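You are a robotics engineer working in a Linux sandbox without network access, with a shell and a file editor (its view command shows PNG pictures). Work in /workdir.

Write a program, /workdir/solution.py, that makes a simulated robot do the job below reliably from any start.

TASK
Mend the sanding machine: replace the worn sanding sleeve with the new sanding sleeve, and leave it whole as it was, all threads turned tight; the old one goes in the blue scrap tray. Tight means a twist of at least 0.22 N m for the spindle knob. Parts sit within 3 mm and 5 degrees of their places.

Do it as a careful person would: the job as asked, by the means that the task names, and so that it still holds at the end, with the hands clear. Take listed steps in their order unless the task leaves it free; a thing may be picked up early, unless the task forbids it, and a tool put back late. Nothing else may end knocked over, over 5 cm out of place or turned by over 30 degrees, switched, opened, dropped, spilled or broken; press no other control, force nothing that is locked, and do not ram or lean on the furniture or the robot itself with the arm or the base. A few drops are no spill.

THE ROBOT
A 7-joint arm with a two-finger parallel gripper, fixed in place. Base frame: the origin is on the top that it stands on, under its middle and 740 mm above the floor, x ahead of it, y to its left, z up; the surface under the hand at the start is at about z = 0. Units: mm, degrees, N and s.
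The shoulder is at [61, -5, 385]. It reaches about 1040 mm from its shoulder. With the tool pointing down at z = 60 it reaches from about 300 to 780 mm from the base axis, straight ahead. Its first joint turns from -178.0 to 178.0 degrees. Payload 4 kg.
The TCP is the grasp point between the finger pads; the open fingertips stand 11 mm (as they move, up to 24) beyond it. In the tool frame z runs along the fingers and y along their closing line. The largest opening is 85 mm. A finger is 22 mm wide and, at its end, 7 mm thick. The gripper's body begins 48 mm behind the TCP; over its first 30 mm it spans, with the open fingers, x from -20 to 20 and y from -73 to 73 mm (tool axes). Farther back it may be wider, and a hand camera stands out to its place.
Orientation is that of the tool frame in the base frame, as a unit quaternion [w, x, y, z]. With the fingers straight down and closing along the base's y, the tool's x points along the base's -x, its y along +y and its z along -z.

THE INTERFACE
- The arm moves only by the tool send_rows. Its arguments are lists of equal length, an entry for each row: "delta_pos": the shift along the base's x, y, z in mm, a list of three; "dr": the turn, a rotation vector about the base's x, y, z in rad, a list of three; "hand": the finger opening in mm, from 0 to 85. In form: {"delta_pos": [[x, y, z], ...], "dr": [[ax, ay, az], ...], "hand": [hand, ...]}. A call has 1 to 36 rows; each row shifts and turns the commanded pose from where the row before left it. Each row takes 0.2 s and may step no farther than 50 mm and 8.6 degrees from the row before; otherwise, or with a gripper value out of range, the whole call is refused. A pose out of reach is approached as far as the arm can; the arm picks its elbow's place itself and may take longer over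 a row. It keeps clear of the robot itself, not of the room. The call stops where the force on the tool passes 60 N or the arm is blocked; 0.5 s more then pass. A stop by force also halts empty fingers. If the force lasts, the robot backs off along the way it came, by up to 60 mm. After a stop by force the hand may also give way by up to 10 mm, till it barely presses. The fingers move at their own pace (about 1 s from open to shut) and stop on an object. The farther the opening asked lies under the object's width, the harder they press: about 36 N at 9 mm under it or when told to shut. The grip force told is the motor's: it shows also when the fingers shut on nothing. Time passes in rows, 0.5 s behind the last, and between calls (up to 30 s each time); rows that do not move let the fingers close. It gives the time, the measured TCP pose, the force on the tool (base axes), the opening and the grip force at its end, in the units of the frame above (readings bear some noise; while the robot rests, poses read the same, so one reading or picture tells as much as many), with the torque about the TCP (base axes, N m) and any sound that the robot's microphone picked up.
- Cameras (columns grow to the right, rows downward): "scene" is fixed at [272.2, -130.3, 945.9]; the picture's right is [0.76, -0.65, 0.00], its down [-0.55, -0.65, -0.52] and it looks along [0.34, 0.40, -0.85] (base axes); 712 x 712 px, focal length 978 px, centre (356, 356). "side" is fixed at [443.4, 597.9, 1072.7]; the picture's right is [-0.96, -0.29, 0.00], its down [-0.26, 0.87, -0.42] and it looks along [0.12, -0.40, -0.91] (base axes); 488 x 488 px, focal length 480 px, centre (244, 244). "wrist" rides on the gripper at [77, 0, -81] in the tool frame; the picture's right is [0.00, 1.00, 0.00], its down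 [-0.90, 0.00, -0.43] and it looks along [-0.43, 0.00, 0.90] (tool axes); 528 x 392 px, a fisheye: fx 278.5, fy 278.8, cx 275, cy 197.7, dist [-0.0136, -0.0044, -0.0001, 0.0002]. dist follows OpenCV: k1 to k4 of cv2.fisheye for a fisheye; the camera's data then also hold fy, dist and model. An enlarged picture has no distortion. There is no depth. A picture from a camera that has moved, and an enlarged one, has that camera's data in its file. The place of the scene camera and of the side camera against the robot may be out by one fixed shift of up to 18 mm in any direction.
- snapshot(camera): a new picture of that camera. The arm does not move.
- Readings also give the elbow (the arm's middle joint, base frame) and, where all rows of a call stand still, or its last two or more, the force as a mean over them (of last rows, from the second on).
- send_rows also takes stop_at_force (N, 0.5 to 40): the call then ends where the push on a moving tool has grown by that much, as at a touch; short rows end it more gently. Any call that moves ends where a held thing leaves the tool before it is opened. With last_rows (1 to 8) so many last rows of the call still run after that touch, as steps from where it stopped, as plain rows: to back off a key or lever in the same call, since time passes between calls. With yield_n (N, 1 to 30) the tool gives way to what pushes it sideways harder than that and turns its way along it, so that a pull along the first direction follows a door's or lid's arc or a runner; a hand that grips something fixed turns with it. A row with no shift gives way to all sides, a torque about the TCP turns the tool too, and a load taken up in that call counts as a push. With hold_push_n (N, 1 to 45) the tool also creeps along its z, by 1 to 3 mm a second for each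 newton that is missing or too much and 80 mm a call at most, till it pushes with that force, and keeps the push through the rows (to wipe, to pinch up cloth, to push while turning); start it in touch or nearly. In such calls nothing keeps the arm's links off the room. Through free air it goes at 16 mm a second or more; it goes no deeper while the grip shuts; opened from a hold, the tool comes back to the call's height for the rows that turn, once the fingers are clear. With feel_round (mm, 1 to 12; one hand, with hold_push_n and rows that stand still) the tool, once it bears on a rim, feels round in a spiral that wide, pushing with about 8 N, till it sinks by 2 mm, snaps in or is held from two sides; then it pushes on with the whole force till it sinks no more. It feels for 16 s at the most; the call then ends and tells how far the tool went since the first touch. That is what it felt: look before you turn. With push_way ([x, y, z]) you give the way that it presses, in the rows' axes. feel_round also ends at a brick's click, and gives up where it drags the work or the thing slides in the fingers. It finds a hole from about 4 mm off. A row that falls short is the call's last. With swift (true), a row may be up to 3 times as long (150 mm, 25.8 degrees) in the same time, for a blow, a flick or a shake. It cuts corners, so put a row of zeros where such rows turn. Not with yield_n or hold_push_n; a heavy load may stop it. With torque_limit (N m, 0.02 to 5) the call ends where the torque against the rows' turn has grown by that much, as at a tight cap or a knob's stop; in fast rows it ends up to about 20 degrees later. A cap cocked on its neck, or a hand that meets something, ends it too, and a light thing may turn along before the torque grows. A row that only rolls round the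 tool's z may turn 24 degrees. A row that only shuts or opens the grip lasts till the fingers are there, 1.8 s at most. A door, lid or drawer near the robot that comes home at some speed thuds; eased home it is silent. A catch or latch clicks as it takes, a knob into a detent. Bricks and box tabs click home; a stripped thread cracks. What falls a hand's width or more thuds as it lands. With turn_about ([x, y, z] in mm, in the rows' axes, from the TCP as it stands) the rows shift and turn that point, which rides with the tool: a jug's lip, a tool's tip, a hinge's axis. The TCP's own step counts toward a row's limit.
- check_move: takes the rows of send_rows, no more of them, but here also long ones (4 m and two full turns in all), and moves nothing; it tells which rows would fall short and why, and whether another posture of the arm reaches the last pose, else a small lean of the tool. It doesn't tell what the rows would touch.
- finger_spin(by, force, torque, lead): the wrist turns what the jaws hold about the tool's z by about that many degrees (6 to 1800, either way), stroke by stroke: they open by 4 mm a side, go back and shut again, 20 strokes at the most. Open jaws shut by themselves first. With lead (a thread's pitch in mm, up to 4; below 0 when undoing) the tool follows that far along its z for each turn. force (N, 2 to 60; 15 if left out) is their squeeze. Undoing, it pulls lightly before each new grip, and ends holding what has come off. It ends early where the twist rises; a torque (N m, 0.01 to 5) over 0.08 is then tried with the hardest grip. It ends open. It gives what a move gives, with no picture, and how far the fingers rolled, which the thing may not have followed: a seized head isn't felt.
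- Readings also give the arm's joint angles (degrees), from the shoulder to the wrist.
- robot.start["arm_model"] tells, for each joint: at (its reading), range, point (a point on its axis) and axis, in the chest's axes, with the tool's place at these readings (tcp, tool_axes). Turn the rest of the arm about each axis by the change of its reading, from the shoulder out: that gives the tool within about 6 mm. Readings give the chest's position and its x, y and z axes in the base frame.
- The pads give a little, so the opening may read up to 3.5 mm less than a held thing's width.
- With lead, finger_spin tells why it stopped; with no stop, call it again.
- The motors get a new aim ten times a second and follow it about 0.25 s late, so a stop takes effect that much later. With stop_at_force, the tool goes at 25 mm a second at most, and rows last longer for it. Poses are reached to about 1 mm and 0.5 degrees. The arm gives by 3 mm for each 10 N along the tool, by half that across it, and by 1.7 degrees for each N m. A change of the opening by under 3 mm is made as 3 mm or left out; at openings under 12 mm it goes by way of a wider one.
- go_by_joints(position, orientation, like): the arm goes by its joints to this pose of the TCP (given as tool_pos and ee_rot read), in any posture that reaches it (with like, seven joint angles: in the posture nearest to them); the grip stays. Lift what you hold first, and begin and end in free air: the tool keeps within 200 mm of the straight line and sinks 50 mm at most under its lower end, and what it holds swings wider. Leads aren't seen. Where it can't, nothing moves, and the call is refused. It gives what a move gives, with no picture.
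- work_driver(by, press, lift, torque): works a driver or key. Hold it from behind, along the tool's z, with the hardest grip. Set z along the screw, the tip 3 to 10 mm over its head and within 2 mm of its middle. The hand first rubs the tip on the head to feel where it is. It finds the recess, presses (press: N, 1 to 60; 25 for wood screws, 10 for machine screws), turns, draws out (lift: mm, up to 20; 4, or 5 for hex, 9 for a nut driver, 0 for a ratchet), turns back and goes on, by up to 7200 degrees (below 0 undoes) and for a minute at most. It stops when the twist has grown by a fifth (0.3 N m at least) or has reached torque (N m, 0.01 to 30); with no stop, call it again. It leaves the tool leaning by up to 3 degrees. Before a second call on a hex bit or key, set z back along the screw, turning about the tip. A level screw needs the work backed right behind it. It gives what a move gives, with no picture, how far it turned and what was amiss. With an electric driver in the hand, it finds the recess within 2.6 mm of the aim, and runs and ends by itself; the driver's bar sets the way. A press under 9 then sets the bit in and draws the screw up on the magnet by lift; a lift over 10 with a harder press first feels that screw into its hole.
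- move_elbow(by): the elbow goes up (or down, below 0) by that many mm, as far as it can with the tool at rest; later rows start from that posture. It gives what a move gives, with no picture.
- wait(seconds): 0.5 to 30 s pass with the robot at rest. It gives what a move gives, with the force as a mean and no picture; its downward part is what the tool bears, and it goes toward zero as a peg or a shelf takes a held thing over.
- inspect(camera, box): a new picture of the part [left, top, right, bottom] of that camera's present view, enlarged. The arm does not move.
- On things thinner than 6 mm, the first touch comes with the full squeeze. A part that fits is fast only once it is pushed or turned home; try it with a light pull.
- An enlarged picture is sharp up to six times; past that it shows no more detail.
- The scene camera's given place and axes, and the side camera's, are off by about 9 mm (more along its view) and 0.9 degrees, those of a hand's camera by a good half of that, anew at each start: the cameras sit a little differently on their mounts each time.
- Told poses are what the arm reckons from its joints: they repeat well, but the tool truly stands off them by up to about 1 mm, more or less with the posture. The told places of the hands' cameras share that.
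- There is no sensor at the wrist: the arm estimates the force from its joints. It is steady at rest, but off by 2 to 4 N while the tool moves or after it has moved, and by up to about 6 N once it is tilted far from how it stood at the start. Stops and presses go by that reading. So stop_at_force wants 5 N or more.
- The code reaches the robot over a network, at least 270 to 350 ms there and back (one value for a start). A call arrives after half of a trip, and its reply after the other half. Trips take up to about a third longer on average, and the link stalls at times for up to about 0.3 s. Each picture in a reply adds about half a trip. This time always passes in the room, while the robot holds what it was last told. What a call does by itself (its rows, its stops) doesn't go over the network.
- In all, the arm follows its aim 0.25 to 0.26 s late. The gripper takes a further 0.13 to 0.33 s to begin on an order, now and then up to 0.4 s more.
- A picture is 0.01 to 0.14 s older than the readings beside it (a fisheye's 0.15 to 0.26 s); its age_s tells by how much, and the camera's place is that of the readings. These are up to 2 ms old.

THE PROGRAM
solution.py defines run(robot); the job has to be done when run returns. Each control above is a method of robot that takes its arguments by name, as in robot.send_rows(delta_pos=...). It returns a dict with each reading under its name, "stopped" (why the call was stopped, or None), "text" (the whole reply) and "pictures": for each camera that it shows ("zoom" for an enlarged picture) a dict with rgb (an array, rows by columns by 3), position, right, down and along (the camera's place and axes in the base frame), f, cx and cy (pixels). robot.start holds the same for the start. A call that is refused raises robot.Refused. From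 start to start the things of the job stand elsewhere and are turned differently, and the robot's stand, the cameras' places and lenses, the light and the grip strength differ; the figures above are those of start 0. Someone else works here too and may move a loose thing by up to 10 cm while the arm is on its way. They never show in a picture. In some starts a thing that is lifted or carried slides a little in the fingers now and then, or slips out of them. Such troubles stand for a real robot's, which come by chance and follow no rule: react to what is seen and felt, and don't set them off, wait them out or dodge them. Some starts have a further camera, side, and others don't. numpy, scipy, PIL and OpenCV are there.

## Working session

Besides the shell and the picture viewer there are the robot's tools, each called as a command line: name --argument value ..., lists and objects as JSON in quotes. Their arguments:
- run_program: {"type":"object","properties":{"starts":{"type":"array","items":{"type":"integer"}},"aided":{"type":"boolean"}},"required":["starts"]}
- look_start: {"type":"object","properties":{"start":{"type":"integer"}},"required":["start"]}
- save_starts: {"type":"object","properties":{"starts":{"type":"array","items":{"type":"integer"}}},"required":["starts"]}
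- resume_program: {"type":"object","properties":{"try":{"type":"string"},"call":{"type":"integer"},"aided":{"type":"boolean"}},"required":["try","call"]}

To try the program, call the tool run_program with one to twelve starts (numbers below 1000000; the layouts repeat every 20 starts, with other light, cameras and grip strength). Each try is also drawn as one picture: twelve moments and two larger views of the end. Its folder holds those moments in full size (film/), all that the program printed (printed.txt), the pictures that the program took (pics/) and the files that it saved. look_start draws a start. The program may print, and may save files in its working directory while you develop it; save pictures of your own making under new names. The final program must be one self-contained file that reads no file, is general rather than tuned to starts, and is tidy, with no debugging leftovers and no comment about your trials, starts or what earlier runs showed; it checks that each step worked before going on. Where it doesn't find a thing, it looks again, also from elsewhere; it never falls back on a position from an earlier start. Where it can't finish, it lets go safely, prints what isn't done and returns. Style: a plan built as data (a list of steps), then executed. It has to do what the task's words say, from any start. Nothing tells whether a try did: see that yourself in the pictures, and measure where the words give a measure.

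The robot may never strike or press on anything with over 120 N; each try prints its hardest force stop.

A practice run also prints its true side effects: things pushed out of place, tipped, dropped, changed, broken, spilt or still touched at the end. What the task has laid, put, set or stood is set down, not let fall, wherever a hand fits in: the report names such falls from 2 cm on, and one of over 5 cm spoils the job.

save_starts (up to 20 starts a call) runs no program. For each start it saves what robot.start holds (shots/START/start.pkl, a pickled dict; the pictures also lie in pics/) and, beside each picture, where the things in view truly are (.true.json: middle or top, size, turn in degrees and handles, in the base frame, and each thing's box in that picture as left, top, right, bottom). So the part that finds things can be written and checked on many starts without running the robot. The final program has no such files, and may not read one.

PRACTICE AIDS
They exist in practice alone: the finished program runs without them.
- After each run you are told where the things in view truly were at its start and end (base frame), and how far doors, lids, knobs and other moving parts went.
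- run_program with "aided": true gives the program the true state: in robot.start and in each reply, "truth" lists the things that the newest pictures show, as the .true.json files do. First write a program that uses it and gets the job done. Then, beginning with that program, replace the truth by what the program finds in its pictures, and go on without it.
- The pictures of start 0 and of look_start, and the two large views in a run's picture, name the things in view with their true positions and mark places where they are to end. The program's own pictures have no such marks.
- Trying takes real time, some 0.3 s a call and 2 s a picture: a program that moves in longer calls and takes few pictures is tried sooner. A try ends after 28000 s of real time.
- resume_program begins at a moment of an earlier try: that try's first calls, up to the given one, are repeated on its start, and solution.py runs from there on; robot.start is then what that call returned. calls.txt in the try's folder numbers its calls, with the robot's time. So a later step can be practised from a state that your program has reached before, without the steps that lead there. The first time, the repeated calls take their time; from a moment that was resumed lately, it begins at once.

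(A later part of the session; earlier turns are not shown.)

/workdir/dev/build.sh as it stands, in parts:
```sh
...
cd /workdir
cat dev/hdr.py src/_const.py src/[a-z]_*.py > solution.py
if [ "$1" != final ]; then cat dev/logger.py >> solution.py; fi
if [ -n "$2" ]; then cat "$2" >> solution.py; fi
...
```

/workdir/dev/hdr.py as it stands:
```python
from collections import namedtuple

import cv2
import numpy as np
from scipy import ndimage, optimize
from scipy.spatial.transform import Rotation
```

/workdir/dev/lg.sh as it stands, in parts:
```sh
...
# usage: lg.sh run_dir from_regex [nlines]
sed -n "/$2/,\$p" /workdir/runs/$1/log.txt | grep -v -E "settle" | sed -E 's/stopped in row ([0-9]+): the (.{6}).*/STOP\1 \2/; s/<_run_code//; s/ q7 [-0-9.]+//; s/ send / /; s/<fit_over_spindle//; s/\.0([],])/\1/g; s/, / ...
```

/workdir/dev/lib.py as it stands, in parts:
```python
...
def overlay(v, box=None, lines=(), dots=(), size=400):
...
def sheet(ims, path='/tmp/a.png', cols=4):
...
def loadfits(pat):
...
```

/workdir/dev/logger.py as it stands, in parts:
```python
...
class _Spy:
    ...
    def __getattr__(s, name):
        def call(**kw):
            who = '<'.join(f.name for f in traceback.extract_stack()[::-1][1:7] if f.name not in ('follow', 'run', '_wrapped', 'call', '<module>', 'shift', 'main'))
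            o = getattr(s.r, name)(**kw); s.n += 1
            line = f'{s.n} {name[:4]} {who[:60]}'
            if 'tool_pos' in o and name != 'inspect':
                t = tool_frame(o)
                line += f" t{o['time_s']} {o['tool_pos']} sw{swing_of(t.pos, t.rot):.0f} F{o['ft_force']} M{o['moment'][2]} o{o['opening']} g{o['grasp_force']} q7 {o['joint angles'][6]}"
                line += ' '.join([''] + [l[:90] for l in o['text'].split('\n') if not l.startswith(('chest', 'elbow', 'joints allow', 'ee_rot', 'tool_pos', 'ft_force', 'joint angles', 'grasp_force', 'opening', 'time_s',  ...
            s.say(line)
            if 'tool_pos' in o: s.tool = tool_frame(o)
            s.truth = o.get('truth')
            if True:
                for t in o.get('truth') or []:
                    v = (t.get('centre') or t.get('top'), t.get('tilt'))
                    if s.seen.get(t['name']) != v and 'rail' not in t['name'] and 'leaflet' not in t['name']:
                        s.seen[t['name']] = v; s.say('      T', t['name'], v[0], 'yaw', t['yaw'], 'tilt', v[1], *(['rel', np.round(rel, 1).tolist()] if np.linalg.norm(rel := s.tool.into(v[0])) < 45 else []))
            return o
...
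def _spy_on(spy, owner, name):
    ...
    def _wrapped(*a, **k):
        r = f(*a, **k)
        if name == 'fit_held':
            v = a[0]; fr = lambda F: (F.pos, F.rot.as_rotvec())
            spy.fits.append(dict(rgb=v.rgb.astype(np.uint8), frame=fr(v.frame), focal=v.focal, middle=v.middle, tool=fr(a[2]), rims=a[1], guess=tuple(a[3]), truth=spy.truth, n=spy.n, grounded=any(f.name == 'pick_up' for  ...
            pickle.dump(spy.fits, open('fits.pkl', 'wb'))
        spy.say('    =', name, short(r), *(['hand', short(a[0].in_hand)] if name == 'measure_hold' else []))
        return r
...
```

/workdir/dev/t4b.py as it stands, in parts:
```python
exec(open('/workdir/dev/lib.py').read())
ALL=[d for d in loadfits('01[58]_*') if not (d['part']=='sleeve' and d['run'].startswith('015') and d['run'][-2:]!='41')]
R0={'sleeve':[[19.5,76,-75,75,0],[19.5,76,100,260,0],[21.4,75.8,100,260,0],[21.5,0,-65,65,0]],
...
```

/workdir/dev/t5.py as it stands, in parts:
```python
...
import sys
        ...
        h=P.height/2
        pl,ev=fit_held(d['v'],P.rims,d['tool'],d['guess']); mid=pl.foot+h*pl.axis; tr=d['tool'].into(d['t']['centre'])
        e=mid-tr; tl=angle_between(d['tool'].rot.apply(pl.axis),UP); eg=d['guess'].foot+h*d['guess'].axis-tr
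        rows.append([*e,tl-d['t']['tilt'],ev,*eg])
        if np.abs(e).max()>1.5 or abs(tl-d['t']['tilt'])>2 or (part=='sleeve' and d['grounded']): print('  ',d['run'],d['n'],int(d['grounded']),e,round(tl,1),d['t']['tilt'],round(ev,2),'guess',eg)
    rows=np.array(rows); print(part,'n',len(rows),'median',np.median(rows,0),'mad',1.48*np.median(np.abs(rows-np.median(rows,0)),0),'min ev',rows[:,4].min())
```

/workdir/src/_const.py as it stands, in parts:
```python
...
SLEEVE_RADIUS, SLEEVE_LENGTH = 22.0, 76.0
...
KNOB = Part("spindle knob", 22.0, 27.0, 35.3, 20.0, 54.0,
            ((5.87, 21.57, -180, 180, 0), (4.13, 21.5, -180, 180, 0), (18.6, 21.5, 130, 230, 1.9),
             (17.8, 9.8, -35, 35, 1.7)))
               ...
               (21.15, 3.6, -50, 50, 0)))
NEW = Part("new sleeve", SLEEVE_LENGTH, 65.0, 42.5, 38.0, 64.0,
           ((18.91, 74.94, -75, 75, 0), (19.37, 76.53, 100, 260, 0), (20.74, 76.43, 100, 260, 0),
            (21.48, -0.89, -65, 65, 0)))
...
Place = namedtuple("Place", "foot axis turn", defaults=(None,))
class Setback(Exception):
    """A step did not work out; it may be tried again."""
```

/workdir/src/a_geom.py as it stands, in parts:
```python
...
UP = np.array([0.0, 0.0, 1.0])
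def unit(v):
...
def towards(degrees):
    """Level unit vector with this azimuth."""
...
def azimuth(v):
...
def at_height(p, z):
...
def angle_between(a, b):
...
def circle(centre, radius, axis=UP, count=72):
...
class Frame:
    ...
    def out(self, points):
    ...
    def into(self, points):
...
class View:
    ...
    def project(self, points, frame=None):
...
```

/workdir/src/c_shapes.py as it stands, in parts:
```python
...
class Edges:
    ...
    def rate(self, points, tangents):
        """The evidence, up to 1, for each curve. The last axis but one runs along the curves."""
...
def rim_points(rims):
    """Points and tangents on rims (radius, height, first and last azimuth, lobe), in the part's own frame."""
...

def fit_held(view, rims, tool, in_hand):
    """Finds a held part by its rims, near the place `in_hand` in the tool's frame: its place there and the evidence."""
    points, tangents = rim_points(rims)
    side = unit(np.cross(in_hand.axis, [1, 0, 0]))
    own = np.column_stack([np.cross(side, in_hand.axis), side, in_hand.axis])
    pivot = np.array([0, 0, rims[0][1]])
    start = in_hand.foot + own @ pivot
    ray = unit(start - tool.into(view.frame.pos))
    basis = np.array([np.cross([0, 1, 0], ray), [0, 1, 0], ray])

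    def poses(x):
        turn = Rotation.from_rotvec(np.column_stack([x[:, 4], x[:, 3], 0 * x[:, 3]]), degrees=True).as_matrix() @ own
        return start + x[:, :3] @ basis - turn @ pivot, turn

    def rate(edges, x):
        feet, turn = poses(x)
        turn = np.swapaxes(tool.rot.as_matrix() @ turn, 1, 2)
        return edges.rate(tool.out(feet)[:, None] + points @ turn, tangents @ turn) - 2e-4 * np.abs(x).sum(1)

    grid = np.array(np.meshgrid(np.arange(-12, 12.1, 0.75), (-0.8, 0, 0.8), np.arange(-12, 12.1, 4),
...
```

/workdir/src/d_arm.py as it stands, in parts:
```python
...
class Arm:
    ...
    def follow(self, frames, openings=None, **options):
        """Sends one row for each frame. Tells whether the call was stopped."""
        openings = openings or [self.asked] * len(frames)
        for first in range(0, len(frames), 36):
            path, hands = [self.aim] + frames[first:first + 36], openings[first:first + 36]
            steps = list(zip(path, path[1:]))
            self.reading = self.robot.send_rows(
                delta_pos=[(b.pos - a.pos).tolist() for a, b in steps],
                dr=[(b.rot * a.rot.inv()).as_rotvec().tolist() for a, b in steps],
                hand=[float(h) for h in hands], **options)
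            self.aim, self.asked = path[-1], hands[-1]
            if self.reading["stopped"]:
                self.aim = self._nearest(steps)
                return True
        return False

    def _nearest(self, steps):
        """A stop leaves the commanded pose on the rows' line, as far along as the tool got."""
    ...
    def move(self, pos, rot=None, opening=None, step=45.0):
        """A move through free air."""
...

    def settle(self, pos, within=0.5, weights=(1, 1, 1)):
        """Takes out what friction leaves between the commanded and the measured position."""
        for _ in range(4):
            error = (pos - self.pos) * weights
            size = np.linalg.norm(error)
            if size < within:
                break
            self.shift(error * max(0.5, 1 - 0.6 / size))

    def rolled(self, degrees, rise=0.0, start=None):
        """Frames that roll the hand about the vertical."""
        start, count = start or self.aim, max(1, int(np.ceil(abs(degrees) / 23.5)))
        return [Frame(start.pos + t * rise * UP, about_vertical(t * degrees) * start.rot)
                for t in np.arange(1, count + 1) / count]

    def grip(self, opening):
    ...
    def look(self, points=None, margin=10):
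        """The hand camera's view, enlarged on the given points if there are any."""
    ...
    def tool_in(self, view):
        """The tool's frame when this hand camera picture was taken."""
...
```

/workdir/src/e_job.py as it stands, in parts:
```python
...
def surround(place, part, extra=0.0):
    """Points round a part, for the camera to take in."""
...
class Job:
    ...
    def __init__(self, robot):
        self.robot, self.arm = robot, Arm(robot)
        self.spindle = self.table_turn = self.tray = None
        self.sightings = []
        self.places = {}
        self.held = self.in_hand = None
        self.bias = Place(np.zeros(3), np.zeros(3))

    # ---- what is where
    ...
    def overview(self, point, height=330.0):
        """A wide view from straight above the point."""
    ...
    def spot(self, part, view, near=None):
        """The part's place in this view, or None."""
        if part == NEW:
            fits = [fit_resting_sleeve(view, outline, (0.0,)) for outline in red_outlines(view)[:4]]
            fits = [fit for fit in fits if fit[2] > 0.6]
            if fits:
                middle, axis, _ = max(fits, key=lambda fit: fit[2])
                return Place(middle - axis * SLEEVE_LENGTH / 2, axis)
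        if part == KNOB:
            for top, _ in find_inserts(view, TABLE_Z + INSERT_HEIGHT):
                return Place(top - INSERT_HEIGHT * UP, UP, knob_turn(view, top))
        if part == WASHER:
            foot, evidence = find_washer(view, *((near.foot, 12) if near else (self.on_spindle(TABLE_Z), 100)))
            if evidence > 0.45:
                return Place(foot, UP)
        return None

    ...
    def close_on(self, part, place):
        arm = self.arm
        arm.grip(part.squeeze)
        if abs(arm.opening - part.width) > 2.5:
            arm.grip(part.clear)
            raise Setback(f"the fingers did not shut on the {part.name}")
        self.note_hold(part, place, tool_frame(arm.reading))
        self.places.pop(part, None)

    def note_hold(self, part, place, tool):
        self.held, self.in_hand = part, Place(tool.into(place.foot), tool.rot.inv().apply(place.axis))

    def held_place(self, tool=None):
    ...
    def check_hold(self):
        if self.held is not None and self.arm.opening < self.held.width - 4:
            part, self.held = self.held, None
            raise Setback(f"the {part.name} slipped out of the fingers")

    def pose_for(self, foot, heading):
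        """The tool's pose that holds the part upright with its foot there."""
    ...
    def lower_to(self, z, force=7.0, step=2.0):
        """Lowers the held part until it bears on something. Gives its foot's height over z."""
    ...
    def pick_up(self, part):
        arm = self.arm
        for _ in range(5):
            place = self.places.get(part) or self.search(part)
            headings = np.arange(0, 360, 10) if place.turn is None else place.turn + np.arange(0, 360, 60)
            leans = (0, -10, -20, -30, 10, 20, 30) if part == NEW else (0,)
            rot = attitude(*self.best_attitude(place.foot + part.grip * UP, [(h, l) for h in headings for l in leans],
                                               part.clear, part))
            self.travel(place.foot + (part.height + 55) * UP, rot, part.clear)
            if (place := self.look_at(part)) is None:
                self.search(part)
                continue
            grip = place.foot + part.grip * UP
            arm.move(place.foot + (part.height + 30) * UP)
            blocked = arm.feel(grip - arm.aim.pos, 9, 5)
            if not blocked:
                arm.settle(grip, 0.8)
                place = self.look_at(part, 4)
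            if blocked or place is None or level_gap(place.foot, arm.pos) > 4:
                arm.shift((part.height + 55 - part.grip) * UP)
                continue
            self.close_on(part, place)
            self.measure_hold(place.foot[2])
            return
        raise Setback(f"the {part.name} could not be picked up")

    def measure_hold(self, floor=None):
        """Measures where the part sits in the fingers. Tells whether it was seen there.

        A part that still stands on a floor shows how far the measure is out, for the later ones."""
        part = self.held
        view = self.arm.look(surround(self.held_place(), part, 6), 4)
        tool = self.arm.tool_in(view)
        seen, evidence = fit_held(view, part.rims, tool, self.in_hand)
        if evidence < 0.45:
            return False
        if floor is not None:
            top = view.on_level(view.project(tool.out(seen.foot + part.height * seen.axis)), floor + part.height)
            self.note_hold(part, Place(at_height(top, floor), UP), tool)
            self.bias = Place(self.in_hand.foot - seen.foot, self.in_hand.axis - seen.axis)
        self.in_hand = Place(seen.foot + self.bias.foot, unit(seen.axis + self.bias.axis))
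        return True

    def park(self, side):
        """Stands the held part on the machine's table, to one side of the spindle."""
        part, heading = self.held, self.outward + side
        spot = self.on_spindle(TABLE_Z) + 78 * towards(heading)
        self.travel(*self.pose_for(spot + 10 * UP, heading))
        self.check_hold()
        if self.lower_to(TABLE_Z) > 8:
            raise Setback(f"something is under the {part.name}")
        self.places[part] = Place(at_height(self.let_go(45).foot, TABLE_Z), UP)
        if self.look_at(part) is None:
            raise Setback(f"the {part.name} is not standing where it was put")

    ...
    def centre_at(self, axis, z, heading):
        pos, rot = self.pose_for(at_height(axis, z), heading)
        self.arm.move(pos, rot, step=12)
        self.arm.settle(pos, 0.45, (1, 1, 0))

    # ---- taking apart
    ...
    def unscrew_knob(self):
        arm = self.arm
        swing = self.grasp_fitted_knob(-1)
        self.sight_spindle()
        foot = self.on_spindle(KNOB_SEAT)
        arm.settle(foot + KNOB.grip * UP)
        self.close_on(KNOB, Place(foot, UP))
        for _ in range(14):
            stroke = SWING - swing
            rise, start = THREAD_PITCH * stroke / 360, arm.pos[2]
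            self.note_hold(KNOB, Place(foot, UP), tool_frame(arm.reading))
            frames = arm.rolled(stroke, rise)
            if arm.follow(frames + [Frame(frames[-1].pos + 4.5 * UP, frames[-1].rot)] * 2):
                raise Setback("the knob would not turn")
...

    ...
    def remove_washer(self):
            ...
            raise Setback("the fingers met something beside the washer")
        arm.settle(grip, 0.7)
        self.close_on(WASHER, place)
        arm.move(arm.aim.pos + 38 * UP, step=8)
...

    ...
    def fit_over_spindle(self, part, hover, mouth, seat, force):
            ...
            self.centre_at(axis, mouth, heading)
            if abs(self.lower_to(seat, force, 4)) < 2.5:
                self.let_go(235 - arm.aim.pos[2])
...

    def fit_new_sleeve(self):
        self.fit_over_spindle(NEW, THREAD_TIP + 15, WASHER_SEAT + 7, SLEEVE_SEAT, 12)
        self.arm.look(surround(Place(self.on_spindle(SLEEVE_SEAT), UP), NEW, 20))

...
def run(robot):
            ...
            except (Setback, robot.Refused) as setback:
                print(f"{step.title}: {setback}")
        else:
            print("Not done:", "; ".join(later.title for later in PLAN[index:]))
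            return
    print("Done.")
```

```bash
cd /workdir && sed -n '1,400p' runs/018_start55/log.txt | grep -v "^      T" | sed -E 's/stopped in row ([0-9]+): the (.{6}).*/STOP\1 \2/; s/<_run_code//; s/ q7 [-0-9.]+//; s/ send / /; s/<fit_over_spindle//; s/\.0([],])/\1/g; s/, /,/g' | cut -c1-130 | awk 'NR<=135' | grep -v regrip
```

```text
1 go_b jump<find_machine t6.2 [117.1,465.2,399.5] sw0 F[0.6,0.2,-0.6] M-0.04 o85.2 g0.0
2 snap look<find_machine
3 move<travel<overview<measure_machine t9.5 [315.9,532.9,330.8] sw-0 F[2.2,0.1,-0.8] M0.12 o85.2 g0.0
4 snap look<overview<measure_machine
5 move<measure_machine t12.7 [335,555.3,289.6] sw0 F[-0.5,0.1,-1.3] M0.06 o85.2 g0.0
6 insp look<sight_spindle<measure_machine
    = calibrate [[[-0.01,2.06,-4.72],[0.13,-0.46,-0.21]],[330.45,557.95,-0.19],0.01]
7 move<measure_machine t17.1 [330.4,558.3,240.1] sw120 F[-0.8,-0.4,0.5] M-0.09 o85.2 g0.0
8 insp look<sight_spindle<measure_machine
    = calibrate [[[-1.18,1.88,-4.6],[0.24,-0.47,0]],[329.87,559.1,-0.18],0.03]
9 move<measure_machine t21.4 [330.6,559.5,240.6] sw-0 F[-1.5,0.3,-0.8] M-0.02 o85.2 g0.1
10 insp look<sight_spindle<measure_machine
    = calibrate [[[-1.05,1.83,-4.54],[0.23,-0.49,-0.02]],[329.88,559.13,-0.18],0.12]
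11 move<measure_machine t25.9 [329.7,560.1,240.4] sw-120 F[-0.5,-0.2,-0.3] M-0.07 o85.2 g0.0
12 insp look<sight_spindle<measure_machine
    = calibrate [[[-1,1.85,-4.49],[0.22,-0.51,0.04]],[329.9,559.05,-0.19],0.12]
    = find_tray [[214.3,787.85,0],53.38]
    = spot [[353.77,378.35,0],[0,0,1],None]
13 move<travel<grasp_fitted_knob<unscrew_knob t28.7 [329.9,559.6,235] sw-149 F[-0.4,-0.6,0.4] M-0.04 o54.4 g0.1
14 feel<grasp_fitted_knob<unscrew_knob t30.9 [329.8,559.2,203.2] sw-149 F[-0.1,-0.6,1.1] M0.06 o54.4 g0.0
15 insp look<sight_spindle<unscrew_knob
    = calibrate [[[-1.08,1.71,-4.45],[0.21,-0.49,0.03]],[329.89,559.1,-0.2],0.39]
16 grip<close_on<unscrew_knob t33.1 [329.7,559.2,203.3] sw-149 F[-0.3,-0.6,1.1] M0.08 o35.5 g24.2
17 unscrew_knob t39.0 [329.5,559.5,204.5] sw150 F[-3,1.6,-10.3] M-0.01 o35.2 g24.1
19 unscrew_knob t52.0 [329.9,560.1,206.2] sw150 F[-0.3,3.2,-8] M-0.14 o35.2 g24.7
21 unscrew_knob t65.0 [330.1,559.8,206.7] sw150 F[-0.5,2.5,-8.2] M0.02 o35.2 g24.7
23 unscrew_knob t78.1 [329.5,559.5,208.2] sw150 F[-1,1.5,-9.8] M-0.06 o35.2 g24.9
25 unscrew_knob t91.1 [329.8,560,209.4] sw150 F[-0.8,1.7,-9.8] M-0.07 o35.5 g24.6
27 unscrew_knob t104.3 [329.8,559.8,210.9] sw150 F[0.3,2.7,-9.6] M-0.11 o35.5 g25.3
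29 unscrew_knob t117.4 [329.8,559.5,212.2] sw150 F[0,2.2,-10.1] M0.02 o35.5 g24.7
31 unscrew_knob t130.6 [330,559.7,217.8] sw150 F[-1.1,0.2,-2.3] M-0.18 o35.2 g24.9
32 move<unscrew_knob t132.0 [329.7,559.5,240.1] sw150 F[-0.2,-0.6,-1.5] M-0.05 o35.2 g24.5
33 move<rise_to<travel<park<park_knob t133.0 [329.8,559.5,244] sw150 F[-0.2,-0.6,-1.5] M-0.08 o35.2 g25.2
34 move<travel<park<park_knob t139.6 [396.6,518.7,244.1] sw-83 F[0.4,-0.2,-1.4] M-0.15 o35.2 g25.4
35 move<travel<park<park_knob t141.2 [397.1,519.1,124.5] sw-83 F[-0.2,0.1,0.2] M-0.13 o35.2 g25.4
36 feel<lower_to<park<park_knob t143.9 [397.3,519.4,112.8] sw-83 F[-0.5,0.1,2.3] M0.03 o35.2 g24.2 STOP9 force 
    = lower_to -0.01
37 grip<let_go<park<park_knob t145.5 [397.3,519.3,112.7] sw-83 F[-0.4,0.1,1.6] M0.03 o54.4 g0.1
38 move<let_go<park<park_knob t146.9 [396.1,519,157.6] sw-83 F[-0.9,-0.9,0.3] M-0.06 o54.4 g0.0
39 insp look<look_at<park<park_knob
    = spot [[397.49,518.88,84],[0,0,1],29.5]
40 move<rise_to<travel<remove_washer t148.7 [396.3,518.4,233] sw-83 F[-1.6,-0.5,0.1] M0.04 o54.4 g0.0
41 move<travel<remove_washer t151.7 [329.6,558.3,234.5] sw-0 F[0.6,0,-0.4] M-0.12 o46.4 g0.0
42 insp look<look_at<remove_washer
    = find_washer [[329.29,559.3,164],0.86]
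    = spot [[329.29,559.3,164],[0,0,1],None]
43 feel<remove_washer t154.8 [329.2,558.4,192.4] sw-0 F[-0.5,-1.1,1.8] M-0.1 o46.4 g0.1
44 settle<remove_washer t155.8 [329.2,559.5,193] sw-0 F[-0.7,-1.7,1.4] M-0.1 o46.4 g0.0
45 grip<close_on<remove_washer t157.6 [329.1,559.5,192.6] sw-0 F[-0.6,-1.8,1.3] M-0.09 o25.2 g25.1
46 move<remove_washer t159.4 [328.9,558.6,231] sw-0 F[-1.4,-1,-2.4] M-0.06 o25.2 g25.0
47 move<rise_to<travel<park<remove_washer t160.5 [328.7,559.6,241.5] sw-0 F[-1.1,-0.3,-1.6] M0.04 o25.2 g24.7
48 move<travel<park<remove_washer t164.2 [261.8,597.2,242.6] sw83 F[0.1,-0.4,-1.8] M0.05 o25.2 g25.2
49 move<travel<park<remove_washer t165.8 [262,597.4,122.6] sw83 F[-0.3,-0.3,-0.5] M-0.06 o25.2 g24.7
50 feel<lower_to<park<remove_washer t168.4 [262,597.6,112.7] sw83 F[-0.3,-0.2,2.3] M-0.03 o25.2 g25.0 STOP9 force 
    = lower_to 0.1
51 grip<let_go<park<remove_washer t170.0 [262,597.6,112.7] sw83 F[-0.1,-0.2,2.1] M-0.04 o46.4 g0.1
52 move<let_go<park<remove_washer t171.0 [262.3,597.8,157.2] sw83 F[-0.4,0,-0.1] M-0.18 o46.4 g0.0
53 insp look<look_at<park<remove_washer
    = find_washer [[261.51,597.56,84],0.81]
    = spot [[261.51,597.56,84],[0,0,1],None]
54 move<rise_to<travel<pull_worn_sleeve t173.5 [261.8,597.4,231.8] sw83 F[-0.2,-0.3,0.2] M-0.09 o46.4 g0.0
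55 move<travel<pull_worn_sleeve t177.2 [329.2,558.5,232.8] sw-0 F[0.5,-0.7,0] M0.03 o64.4 g0.1
56 move<travel<pull_worn_sleeve t178.9 [328.8,558.9,229.8] sw-0 F[1.5,-1.5,0.8] M0.11 o64.4 g0.1
57 move<pull_worn_sleeve t180.1 [328.7,558.6,192.3] sw-0 F[1.1,-1,-0.6] M-0.02 o64.4 g0.0
58 feel<pull_worn_sleeve t182.7 [329.4,558.5,150] sw-0 F[0.3,-0.2,1.6] M0.0 o64.4 g0.1
59 settle<pull_worn_sleeve t183.7 [329.5,558.4,150.3] sw-0 F[0.3,-0.3,1.6] M0.0 o64.4 g0.1
60 settle<pull_worn_sleeve t184.7 [329.2,559.3,151.4] sw-0 F[0.7,-1.2,0.3] M-0.02 o64.4 g0.0
61 settle<pull_worn_sleeve t185.8 [330.2,559.1,151.1] sw-0 F[-0.1,-1.4,-0.1] M-0.04 o64.4 g0.1
62 grip<close_on<pull_worn_sleeve t187.9 [330.1,559,151.1] sw-0 F[-0.2,-1.3,0.1] M-0.04 o42.3 g13.9
63 move<pull_worn_sleeve t191.4 [329.8,559,276.3] sw-0 F[1.2,-0.6,-1.1] M-0.02 o42.3 g13.5
    = best_attitude [74.78,25.04]
64 move<scrap_worn_sleeve t193.8 [253.9,706,275.1] sw4 F[0.1,0.3,-0.5] M-0.04 o42.3 g14.0
65 move<scrap_worn_sleeve t196.0 [214.3,786.8,177.9] sw-0 F[0.3,-0.6,-0.5] M-0.18 o42.3 g13.7
66 snap look<scrap_worn_sleeve
    = find_tray [[214.93,788.5,0],52.93]
67 move<scrap_worn_sleeve t199.0 [213.5,787.1,81.6] sw-0 F[1.4,-1.4,0.6] M0.1 o42.3 g14.0
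68 feel<lower_to<scrap_worn_sleeve t202.1 [213.9,786.9,69.2] sw-0 F[0.2,-1.3,2.1] M-0.18 o42.3 g13.7 STOP10 force 
    = lower_to 0.1
69 grip<let_go<scrap_worn_sleeve t203.7 [213.8,787,69.1] sw-0 F[0.3,-1.2,1.5] M-0.19 o64.8 g0.1
70 move<let_go<scrap_worn_sleeve t204.9 [213.4,786.7,138.7] sw-0 F[0.1,-0.5,-1.3] M-0.07 o64.8 g0.1
71 snap look<scrap_worn_sleeve
72 move<scrap_worn_sleeve t207.6 [253.2,707.4,234.6] sw4 F[1.6,-0.2,0.5] M-0.06 o64.8 g0.1
    = best_attitude [np.int64(60),0]
73 move<travel<pick_up<fit_new_sleeve t210.1 [352.9,377.6,233.2] sw13 F[-0.5,-0.7,-0.9] M0.0 o64.8 g0.1
74 move<travel<pick_up<fit_new_sleeve t212.3 [353,376.9,131.6] sw13 F[0.3,-0.4,-0.7] M-0.17 o64.8 g0.1
75 insp look<look_at<pick_up<fit_new_sleeve
    = spot [[354.66,378.17,0],[0,0,1],None]
76 move<pick_up<fit_new_sleeve t213.9 [353.8,377.3,106] sw13 F[-1.3,-0.8,0.4] M-0.05 o64.8 g0.1
77 feel<pick_up<fit_new_sleeve t216.5 [353.2,377.2,65] sw13 F[-0.2,-0.8,1.3] M0.02 o64.4 g0.0
78 settle<pick_up<fit_new_sleeve t217.5 [354.9,377.6,65.1] sw13 F[-0.7,-1,0.4] M-0.05 o64.8 g0.0
79 insp look<look_at<pick_up<fit_new_sleeve
    = spot [[353.98,377.92,0],[0,0,1],None]
80 grip<close_on<pick_up<fit_new_sleeve t220.4 [354.5,378,65.2] sw13 F[-0.7,-0.8,0.4] M-0.05 o42.8 g14.3
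81 insp look<measure_hold<pick_up<fit_new_sleeve
    = fit_held [[[-1.53,0.18,67.75],[-0.02,-0,-1],None],0.73]
    = measure_hold True hand [[-0.56,-0.07,65.3],[0,-0,-1],None]
82 move<rise_to<travel<line_up t223.2 [354.7,377.9,278.5] sw13 F[-0.9,0.3,-1.8] M-0.09 o42.8 g14.2
83 move<travel<line_up t225.1 [329.5,558.9,278.1] sw-0 F[-1.1,-0.8,-0.4] M-0.1 o42.8 g14.0
84 move<travel<line_up t226.1 [329.4,558.5,270.5] sw-0 F[-0.6,-0.7,1.6] M-0.07 o42.8 g14.2
85 insp look<measure_hold<line_up
    = fit_held [[[-1.45,0.21,67.68],[-0.02,-0,-1],None],0.7]
    = measure_hold True hand [[-0.48,-0.04,65.23],[0,-0,-1],None]
86 insp look<line_up<fit_new_sleeve
    = line_up [[330.15,559.19,84],59.46]
87 move<centre_at<fit_new_sleeve t228.9 [329.8,557.8,235.5] sw-0 F[0,0.7,0.5] M-0.22 o42.8 g14.3
88 settle<centre_at<fit_new_sleeve t229.9 [330,559.7,236.4] sw-0 F[-0.5,-0.4,-0.1] M-0.27 o42.8 g14.4
89 feel<lower_to<fit_new_sleeve t235.6 [329.8,559.7,151.1] sw-0 F[-0.3,-0.5,2.5] M0.04 o42.8 g13.9 STOP23 force 
    = lower_to -0.13
90 grip<let_go<fit_new_sleeve t237.3 [329.9,559.7,151] sw-0 F[-0.2,-0.3,1.8] M0.05 o63.9 g0.1
91 move<let_go<fit_new_sleeve t238.7 [329.8,559.2,235.2] sw-0 F[-0.5,0.3,0.3] M0.03 o63.9 g0.1
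92 insp look<fit_new_sleeve
    = best_attitude [np.int64(100),0]
93 move<travel<pick_up<fit_washer t241.0 [261.6,596.6,233.5] sw34 F[0.6,-0.3,0.1] M0.05 o46.1 g0.1
94 move<travel<pick_up<fit_washer t242.2 [260.9,596.8,151.6] sw33 F[-1,-0.3,0.5] M-0.04 o46.1 g0.1
95 insp look<look_at<pick_up<fit_washer
    = find_washer [[261.71,597.56,84],0.87]
    = spot [[261.71,597.56,84],[0,0,1],None]
96 move<pick_up<fit_washer t243.8 [261,596.5,125.9] sw33 F[-0.3,0.1,0.8] M-0.17 o46.1 g0.1
97 feel<pick_up<fit_washer t245.2 [261.5,596.5,113.1] sw33 F[0.6,-0.3,1.2] M-0.04 o46.1 g0.0
98 settle<pick_up<fit_washer t246.2 [261.4,596.4,112.9] sw33 F[0.6,-0.3,1.2] M-0.03 o46.1 g0.0
99 settle<pick_up<fit_washer t247.2 [261.5,597.6,113.4] sw33 F[0,-0.7,0.3] M-0.05 o46.1 g0.0
100 insp look<look_at<pick_up<fit_washer
    = find_washer [[261.71,597.76,84],0.9]
    = spot [[261.71,597.76,84],[0,0,1],None]
101 grip<close_on<pick_up<fit_washer t249.4 [261.5,597.5,113.4] sw33 F[0,-0.6,0.5] M-0.03 o25.7 g25.3
102 insp look<measure_hold<pick_up<fit_washer
    = fit_held [[[-2.65,0.04,31.86],[0.02,-0,-1],None],0.67]
    = measure_hold True hand [[-0.45,-0.01,29.25],[0,0,-1],None]
```

```bash
cd /workdir && python3 - <<'E'
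p='src/c_shapes.py'; s=open(p).read()
s=s.replace('''        return edges.rate(tool.out(feet)[:, None] + points @ turn, tangents @ turn) - 2e-4 * np.abs(x).sum(1)
''','''        doubt = 2e-4 * np.abs(x).sum(1) + 0.04 * np.minimum(np.abs(x[:, 2]), 2.5)
        return edges.rate(tool.out(feet)[:, None] + points @ turn, tangents @ turn) - doubt
''')
open(p,'w').write(s)
E
python3 dev/t5.py '018_*' | cut -c1-120
```

```text
   018_start47 90 1 [-0.38  0.41  0.21] 0.2 0 0.83 guess [-0.68  0.13 -0.04]
   018_start49 83 1 [-0.12 -0.23 -0.48] 0.2 0 0.6 guess [ 0.1   0.41 -0.19]
   018_start49 108 0 [-1.71 -0.47  2.36] 4.8 5 0.65 guess [ 8.08  0.5  -2.27]
   018_start49 116 0 [-2.1  -0.05  2.11] 4.8 5 0.65 guess [ 8.3   0.17 -1.95]
   018_start49 136 0 [-1.56  0.02  2.41] 4.8 5 0.66 guess [ 8.69  0.97 -3.41]
   018_start49 145 0 [-2.02  0.26  1.99] 4.6 5 0.66 guess [ 8.65  1.27 -4.21]
   018_start50 80 1 [-0.33  0.6   0.38] 0.3 0 0.81 guess [-0.92  0.8   0.03]
   018_start52 80 1 [-0.09 -0.29 -0.34] 0.5 0 0.61 guess [-0.47  0.36 -0.06]
   018_start52 94 0 [-2.05  0.14  2.  ] 0.3 0 0.71 guess [-1.09  0.28  3.2 ]
   018_start52 102 0 [-1.29  0.44  1.98] 0.6 1 0.57 guess [-0.06  0.92 12.49]
   018_start52 110 0 [-1.65 -0.33  1.39] 4.3 5 0.54 guess [-2.54 -0.11 11.7 ]
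   018_start52 118 0 [-1.6   0.14  1.28] 2.2 3 0.58 guess [-1.48  0.79  2.04]
   018_start52 129 0 [-1.36  0.58  1.68] 3.0 3 0.57 guess [-1.13  1.16  2.04]
   018_start52 139 0 [-1.94 -0.19  1.62] 1.1 1 0.63 guess [-1.57  0.48  1.79]
   018_start52 151 0 [-2.13  0.23  1.83] 1.2 2 0.6 guess [-2.66  0.17  2.39]
   018_start53 85 1 [-0.7   1.35  0.02] 0.1 0 0.75 guess [ 0.4   0.77 -0.31]
   018_start53 101 0 [-2.59  0.5   2.21] 7.5 8 0.61 guess [-0.26  1.06  1.53]
   018_start53 124 0 [-2.1   0.75  3.08] 4.4 5 0.54 guess [-1.31  1.    3.67]
   018_start54 87 1 [0.73 0.64 0.01] 0.3 0 0.77 guess [ 0.67  0.8  -0.04]
   018_start54 102 0 [-1.8   0.2   2.48] 0.4 0 0.73 guess [-1.28  1.09  3.32]
   018_start55 81 1 [-1.37  0.38  0.02] 0.1 0 0.81 guess [-1.38 -0.   -0.1 ]
   018_start57 79 1 [-1.5  -1.24 -0.13] 0.2 0 0.79 guess [-2.26 -2.05 -0.21]
   018_start58 92 1 [ 0.61 -0.16 -0.1 ] 0.1 0 0.8 guess [ 0.52 -0.79 -0.09]
   018_start59 81 1 [-1.8  -0.12 -0.15] 0.2 0 0.65 guess [-2.36 -0.42 -0.58]
   018_start59 95 0 [-2.04 -1.   21.9 ] 15.7 3 0.18 guess [ 2.37 -1.04 16.4 ]
   018_start59 96 0 [-2.21 -1.31 21.61] 15.6 3 0.2 guess [ 2.37 -1.04 16.4 ]
sleeve n 40 median [-1.25  0.16  0.45  0.13  0.72 -0.58  0.36  0.06] mad [1.   0.46 1.2  0.38 0.11 1.15 0.65 1.57] min e
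   018_start55 106 0 [-1.04  0.12  0.12] 2.9 0 0.76 guess [-1.16  0.46  0.02]
   018_start57 104 0 [-0.59 -1.21  0.03] 2.7 0 0.73 guess [-0.71 -0.96 -0.13]
   018_start58 128 0 [ 1.18  0.19 -1.55] 3.5 0 0.53 guess [-2.53  0.05  2.55]
washer n 16 median [-0.57  0.16  0.11  0.84  0.75 -0.85  0.47 -0.05] mad [0.61 0.48 0.56 0.74 0.01 0.83 0.55 0.26] min e
   018_start57 126 1 [-1.66  0.51  0.4 ] 0.8 0 0.74 guess [-1.91 -0.31  0.13]
   018_start58 149 0 [-1.77  0.06  0.4 ] 1.1 0 0.86 guess [-0.83  0.04  1.1 ]
knob n 14 median [ 0.1  -0.07  0.14  0.38  0.76 -0.    0.05 -0.  ] mad [0.79 0.42 0.47 0.91 0.06 1.   0.45 0.32] min ev 
```

```bash
cd /workdir && cat > /tmp/t6.py <<'E'
exec(open('/workdir/dev/lib.py').read())
ALL=[d for d in loadfits('018_*') if d['part']=='sleeve']
ims=[]
for key in ('5491','5896','5585','5487'):
    d=next(d for d in ALL if d['run'][-2:]+str(d['n'])==key)
    v=d['v']; foot=np.array(d['t']['centre'])-38*UP
    print(v.rgb.shape, v.focal)
    dots=[v.project(circle(foot+h*UP,r,count=24)) for r,h in ((22,76),(19.5,76),(22,0))]
    ims.append(overlay(v,dots=dots,size=560))
sheet(ims,cols=2)
E
python3 /tmp/t6.py
```

```text
(528, 528, 3) [676.1 676.1]
(528, 528, 3) [637.7 637.7]
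(528, 528, 3) [677.3 677.3]
(528, 528, 3) [667.2 667.2]
```

View /tmp/a.png

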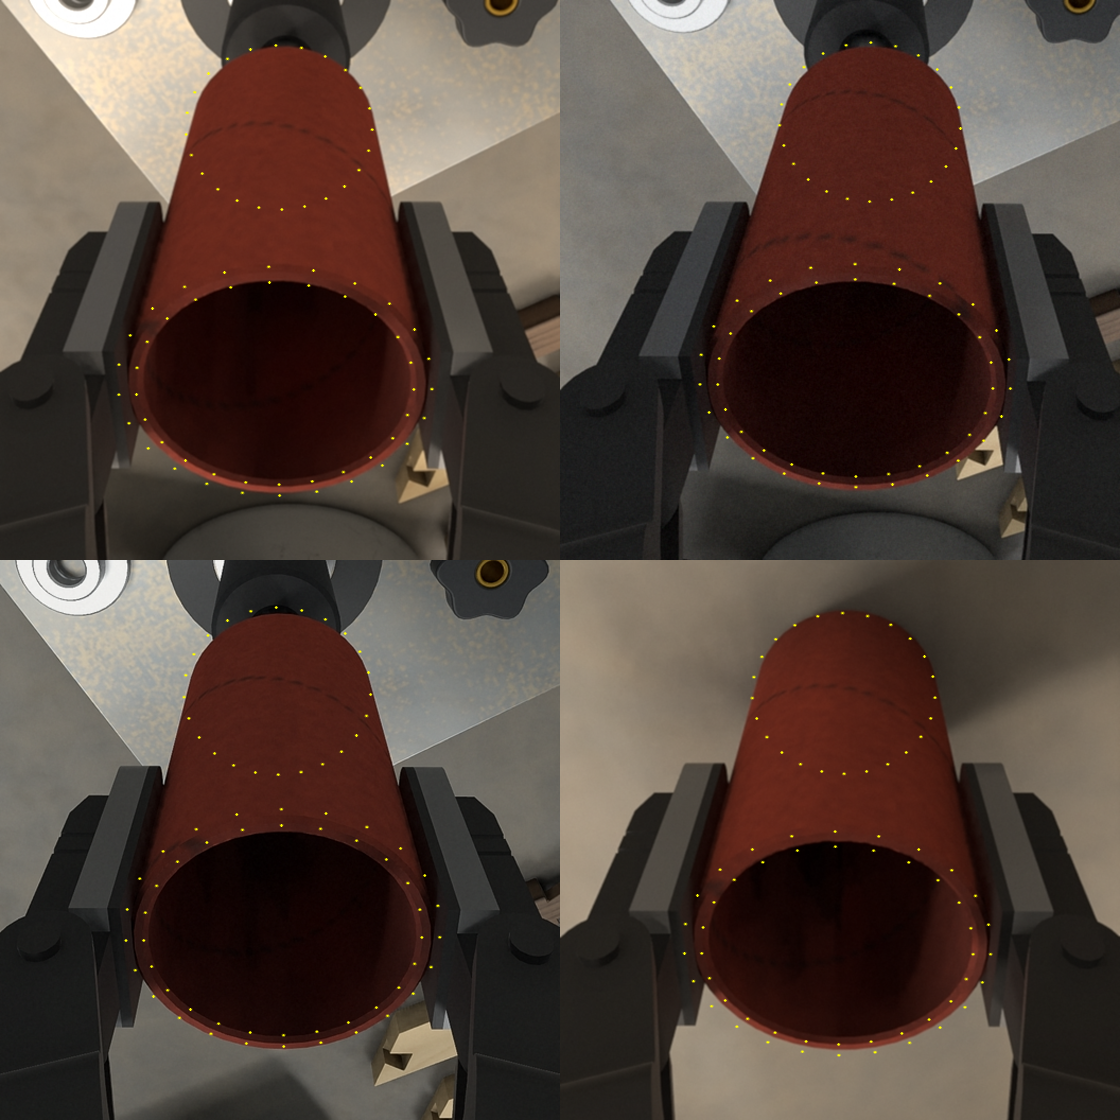

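```bash
cd /workdir && cat > /tmp/t7.py <<'E'
exec(open('/workdir/dev/lib.py').read())
import inspect as _i
src=open('/workdir/src/c_shapes.py').read(); src=src[src.index('def fit_held'):]
def wall_points(R, eye, lo=3, hi=45):
    spread=np.arccos(min(R/np.hypot(*eye[:2]),1)); a0=np.arctan2(eye[1],eye[0])
    h=np.linspace(lo,hi,24)
    p=np.vstack([np.column_stack([np.full(24,R*np.cos(a0+s*spread)),np.full(24,R*np.sin(a0+s*spread)),h]) for s in (-1,1)])
    return p,np.tile(UP,(48,1))
src=src.replace("    pivot =","    wp,wt=wall_points(WR,(tool.into(view.frame.pos)-in_hand.foot)@own); points,tangents=np.vstack([points,wp]),np.vstack([tangents,wt])\n    pivot =").replace('0.04 *','PR *')
exec(src)
ALL=[d for d in loadfits('01[58]_*') if d['part']=='sleeve' and not (d['run'].startswith('015') and d['run'][-2:]!='41') and d['run'][-2:]+str(d['n']) not in ('5995','5996')]
for WR,PR,rims in ((22,0,NEW.rims),(21.7,0,NEW.rims),(21.4,0,NEW.rims)):
    rows=[]
    for d in ALL:
        pl,ev=fit_held(d['v'],rims,d['tool'],d['guess']); mid=pl.foot+38*pl.axis; tr=d['tool'].into(d['t']['centre'])
        rows.append([*(mid-tr),angle_between(d['tool'].rot.apply(pl.axis),UP)-d['t']['tilt'],ev,d['grounded']])
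    rows=np.array(rows)
    for g in (0,1):
        r=rows[rows[:,5]==g]; print(WR,g,len(r),'mean',r.mean(0)[:5],'sd',r.std(0)[:5])
E
python3 /tmp/t7.py
```

```text
22 0 29 mean [-1.8   0.16  1.9  -0.02  0.73] sd [0.59 0.35 0.95 0.53 0.06]
22 1 11 mean [-1.35  0.1   1.18  0.45  0.72] sd [0.78 0.68 1.02 0.29 0.05]
21.7 0 29 mean [-1.39  0.13  1.2  -0.12  0.76] sd [0.53 0.34 1.08 0.46 0.07]
21.7 1 11 mean [-0.62  0.16  0.02  0.25  0.76] sd [0.76 0.63 0.39 0.19 0.06]
21.4 0 29 mean [-1.07  0.12  0.92 -0.11  0.76] sd [0.51 0.33 0.98 0.44 0.06]
21.4 1 11 mean [-0.49  0.1   0.21  0.26  0.76] sd [0.77 0.66 0.68 0.19 0.08]
```

```bash
cd /workdir && python3 - <<'E'
p='src/c_shapes.py'; s=open(p).read()
s=s.replace('''def fit_held(view, rims, tool, in_hand):
    """Finds a held part by its rims, near the place `in_hand` in the tool's frame: its place there and the evidence."""
    points, tangents = rim_points(rims)
    side = unit(np.cross(in_hand.axis, [1, 0, 0]))
    own = np.column_stack([np.cross(side, in_hand.axis), side, in_hand.axis])
    pivot = np.array([0, 0, rims[0][1]])
''','''def wall_points(radius, eye, heights):
    """Points and tangents on the two lines along which an upright tube's outline runs, seen from `eye`."""
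    spread = np.degrees(np.arccos(min(radius / np.hypot(*eye[:2]), 1)))
    points = np.array([radius * towards(azimuth(eye) + side * spread) + h * UP for side in (-1, 1) for h in heights])
    return points, np.tile(UP, (len(points), 1))


def fit_held(view, part, tool, in_hand):
    """Finds a held part by its edges, near the place `in_hand` in the tool's frame: its place there and the evidence."""
    side = unit(np.cross(in_hand.axis, [1, 0, 0]))
    own = np.column_stack([np.cross(side, in_hand.axis), side, in_hand.axis])
    points, tangents = rim_points(part.rims)
    if part.height == SLEEVE_LENGTH:
        eye = (tool.into(view.frame.pos) - in_hand.foot) @ own
        walls = wall_points(SLEEVE_RADIUS - 0.5, eye, np.linspace(3, 45, 24))
        points, tangents = np.vstack([points, walls[0]]), np.vstack([tangents, walls[1]])
    pivot = part.height * UP
''')
s=s.replace("0.04 * np.minimum","0.012 * np.minimum")
open(p,'w').write(s)

p='dev/logger.py'; s=open(p).read()
s=s.replace("rims=a[1],","rims=a[1].rims,")
s=s.replace("and 'rail' not in t['name'] and 'leaflet' not in t['name']:","and 'rail' not in t['name']:")
s=s.replace("v[0], 'yaw'","v[0], *([t.get('size')] if 'leaflet' in t['name'] else []), 'yaw'")
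open(p,'w').write(s)
p='dev/t5.py'; s=open(p).read()
s=s.replace("P.rims,d","P,d"); open(p,'w').write(s)

p='src/d_arm.py'; s=open(p).read()
a=s.index('    def settle('); b=s.index('    def rolled(')
s=s[:a]+s[b:]
s=s.replace('''                self.aim = self._nearest(steps)
                return True
''','''                self.aim = self._nearest(steps)
                if "left the tool" in self.reading["stopped"]:
                    raise Setback("the part slipped out of the fingers")
                return True
''')
open(p,'w').write(s)

p='src/e_job.py'; s=open(p).read()
s=s.replace('''        self.bias = Place(np.zeros(3), np.zeros(3))
''','''        self.strength = 35.0
''')
s=s.replace('''        arm.grip(part.squeeze)
        if abs(arm.opening - part.width) > 2.5:''','''        gentle = float(np.clip(part.width - 175 / self.strength, 36, 38.5))
        arm.grip(part.squeeze or gentle)
        if abs(arm.opening - part.width) > 2.5:''')
s=s.replace("self.arm.opening < self.held.width - 4","self.arm.opening < self.arm.asked + 2")
s=s.replace("                arm.settle(grip, 0.8)\n","")
s=s.replace("self.measure_hold(place.foot[2])\n            return","return")
a=s.index('    def measure_hold('); b=s.index('    def park(')
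s=s[:a]+'''    def measure_hold(self):
        """Measures where the part sits in the fingers. Tells whether it was seen there."""
        view = self.arm.look(surround(self.held_place(), self.held, 6), 4)
        seen, evidence = fit_held(view, self.held, self.arm.tool_in(view), self.in_hand)
        if evidence > 0.45:
            self.in_hand = seen
        return evidence > 0.45

'''+s[b:]
s=s.replace('''        self.held, self.in_hand = part, Place(tool.into(place.foot), tool.rot.inv().apply(place.axis))
''','''        self.held, self.in_hand = part, Place(tool.into(place.foot) * [1, 0, 1], tool.rot.inv().apply(place.axis))
''')
s=s.replace('''        pos, rot = self.pose_for(at_height(axis, z), heading)
        self.arm.move(pos, rot, step=12)
        self.arm.settle(pos, 0.45, (1, 1, 0))
''','''        self.arm.move(*self.pose_for(at_height(axis, z), heading), step=8)
''')
s=s.replace("        arm.settle(foot + KNOB.grip * UP)\n","")
s=s.replace("        arm.settle(grip, 0.7)\n","")
s=s.replace('''        self.close_on(KNOB, Place(foot, UP))
''','''        self.close_on(KNOB, Place(foot, UP))
        self.strength = arm.reading["grasp_force"]
''')
s=s.replace("if abs(self.lower_to(seat, force, 4)) < 2.5:","if self.lower_to(seat, force, 4) < 2.5:")
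s=s.replace("SLEEVE_SEAT, 12)","SLEEVE_SEAT, 8)")
# two-view confirmation for the new sleeve
s=s.replace('''            fits = [fit for fit in fits if fit[2] > 0.6]
''','''            fits = [fit for fit in fits if fit[2] > 0.6 and (fit[0] - self.spindle) @ unit(self.spindle) < 100]
''')
s=s.replace('''                print(f"{step.title}: {setback}")
''','''                print(f"{step.title}: {setback}")
                if job.held and job.arm.opening < job.arm.asked + 2:
                    job.held = None
                    job.arm.grip(85)
                    job.overview(job.arm.pos)
''')
open(p,'w').write(s)
p='src/_const.py'; s=open(p).read()
s=s.replace("65.0, 42.5, 38.0, 64.0","65.0, 42.5, None, 64.0"); open(p,'w').write(s)
E
grep -n settle src/*.py; python3 dev/t5.py '018_*' | grep median -A1 | cut -c1-150; dev/build.sh
```

```text
sleeve n 40 median [-0.93  0.12  0.56  0.14  0.77 -0.58  0.36  0.06] mad [0.75 0.46 1.32 0.39 0.08 1.15 0.65 1.57] min ev 0.27643221753007935
   018_start57 100 1 [-0.25 -0.31 -0.44] 2.6 0 0.74 guess [-0.29 -0.68  0.09]
--
washer n 16 median [-0.51  0.32  0.13  0.55  0.75 -0.85  0.47 -0.05] mad [0.5  0.55 0.79 0.5  0.01 0.83 0.55 0.26] min ev 0.6006530175455859
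knob n 14 median [ 0.07 -0.08 -0.02  0.24  0.76 -0.    0.05 -0.  ] mad [0.68 0.42 0.42 0.72 0.07 1.   0.45 0.32] min ev 0.7164056173133451
```

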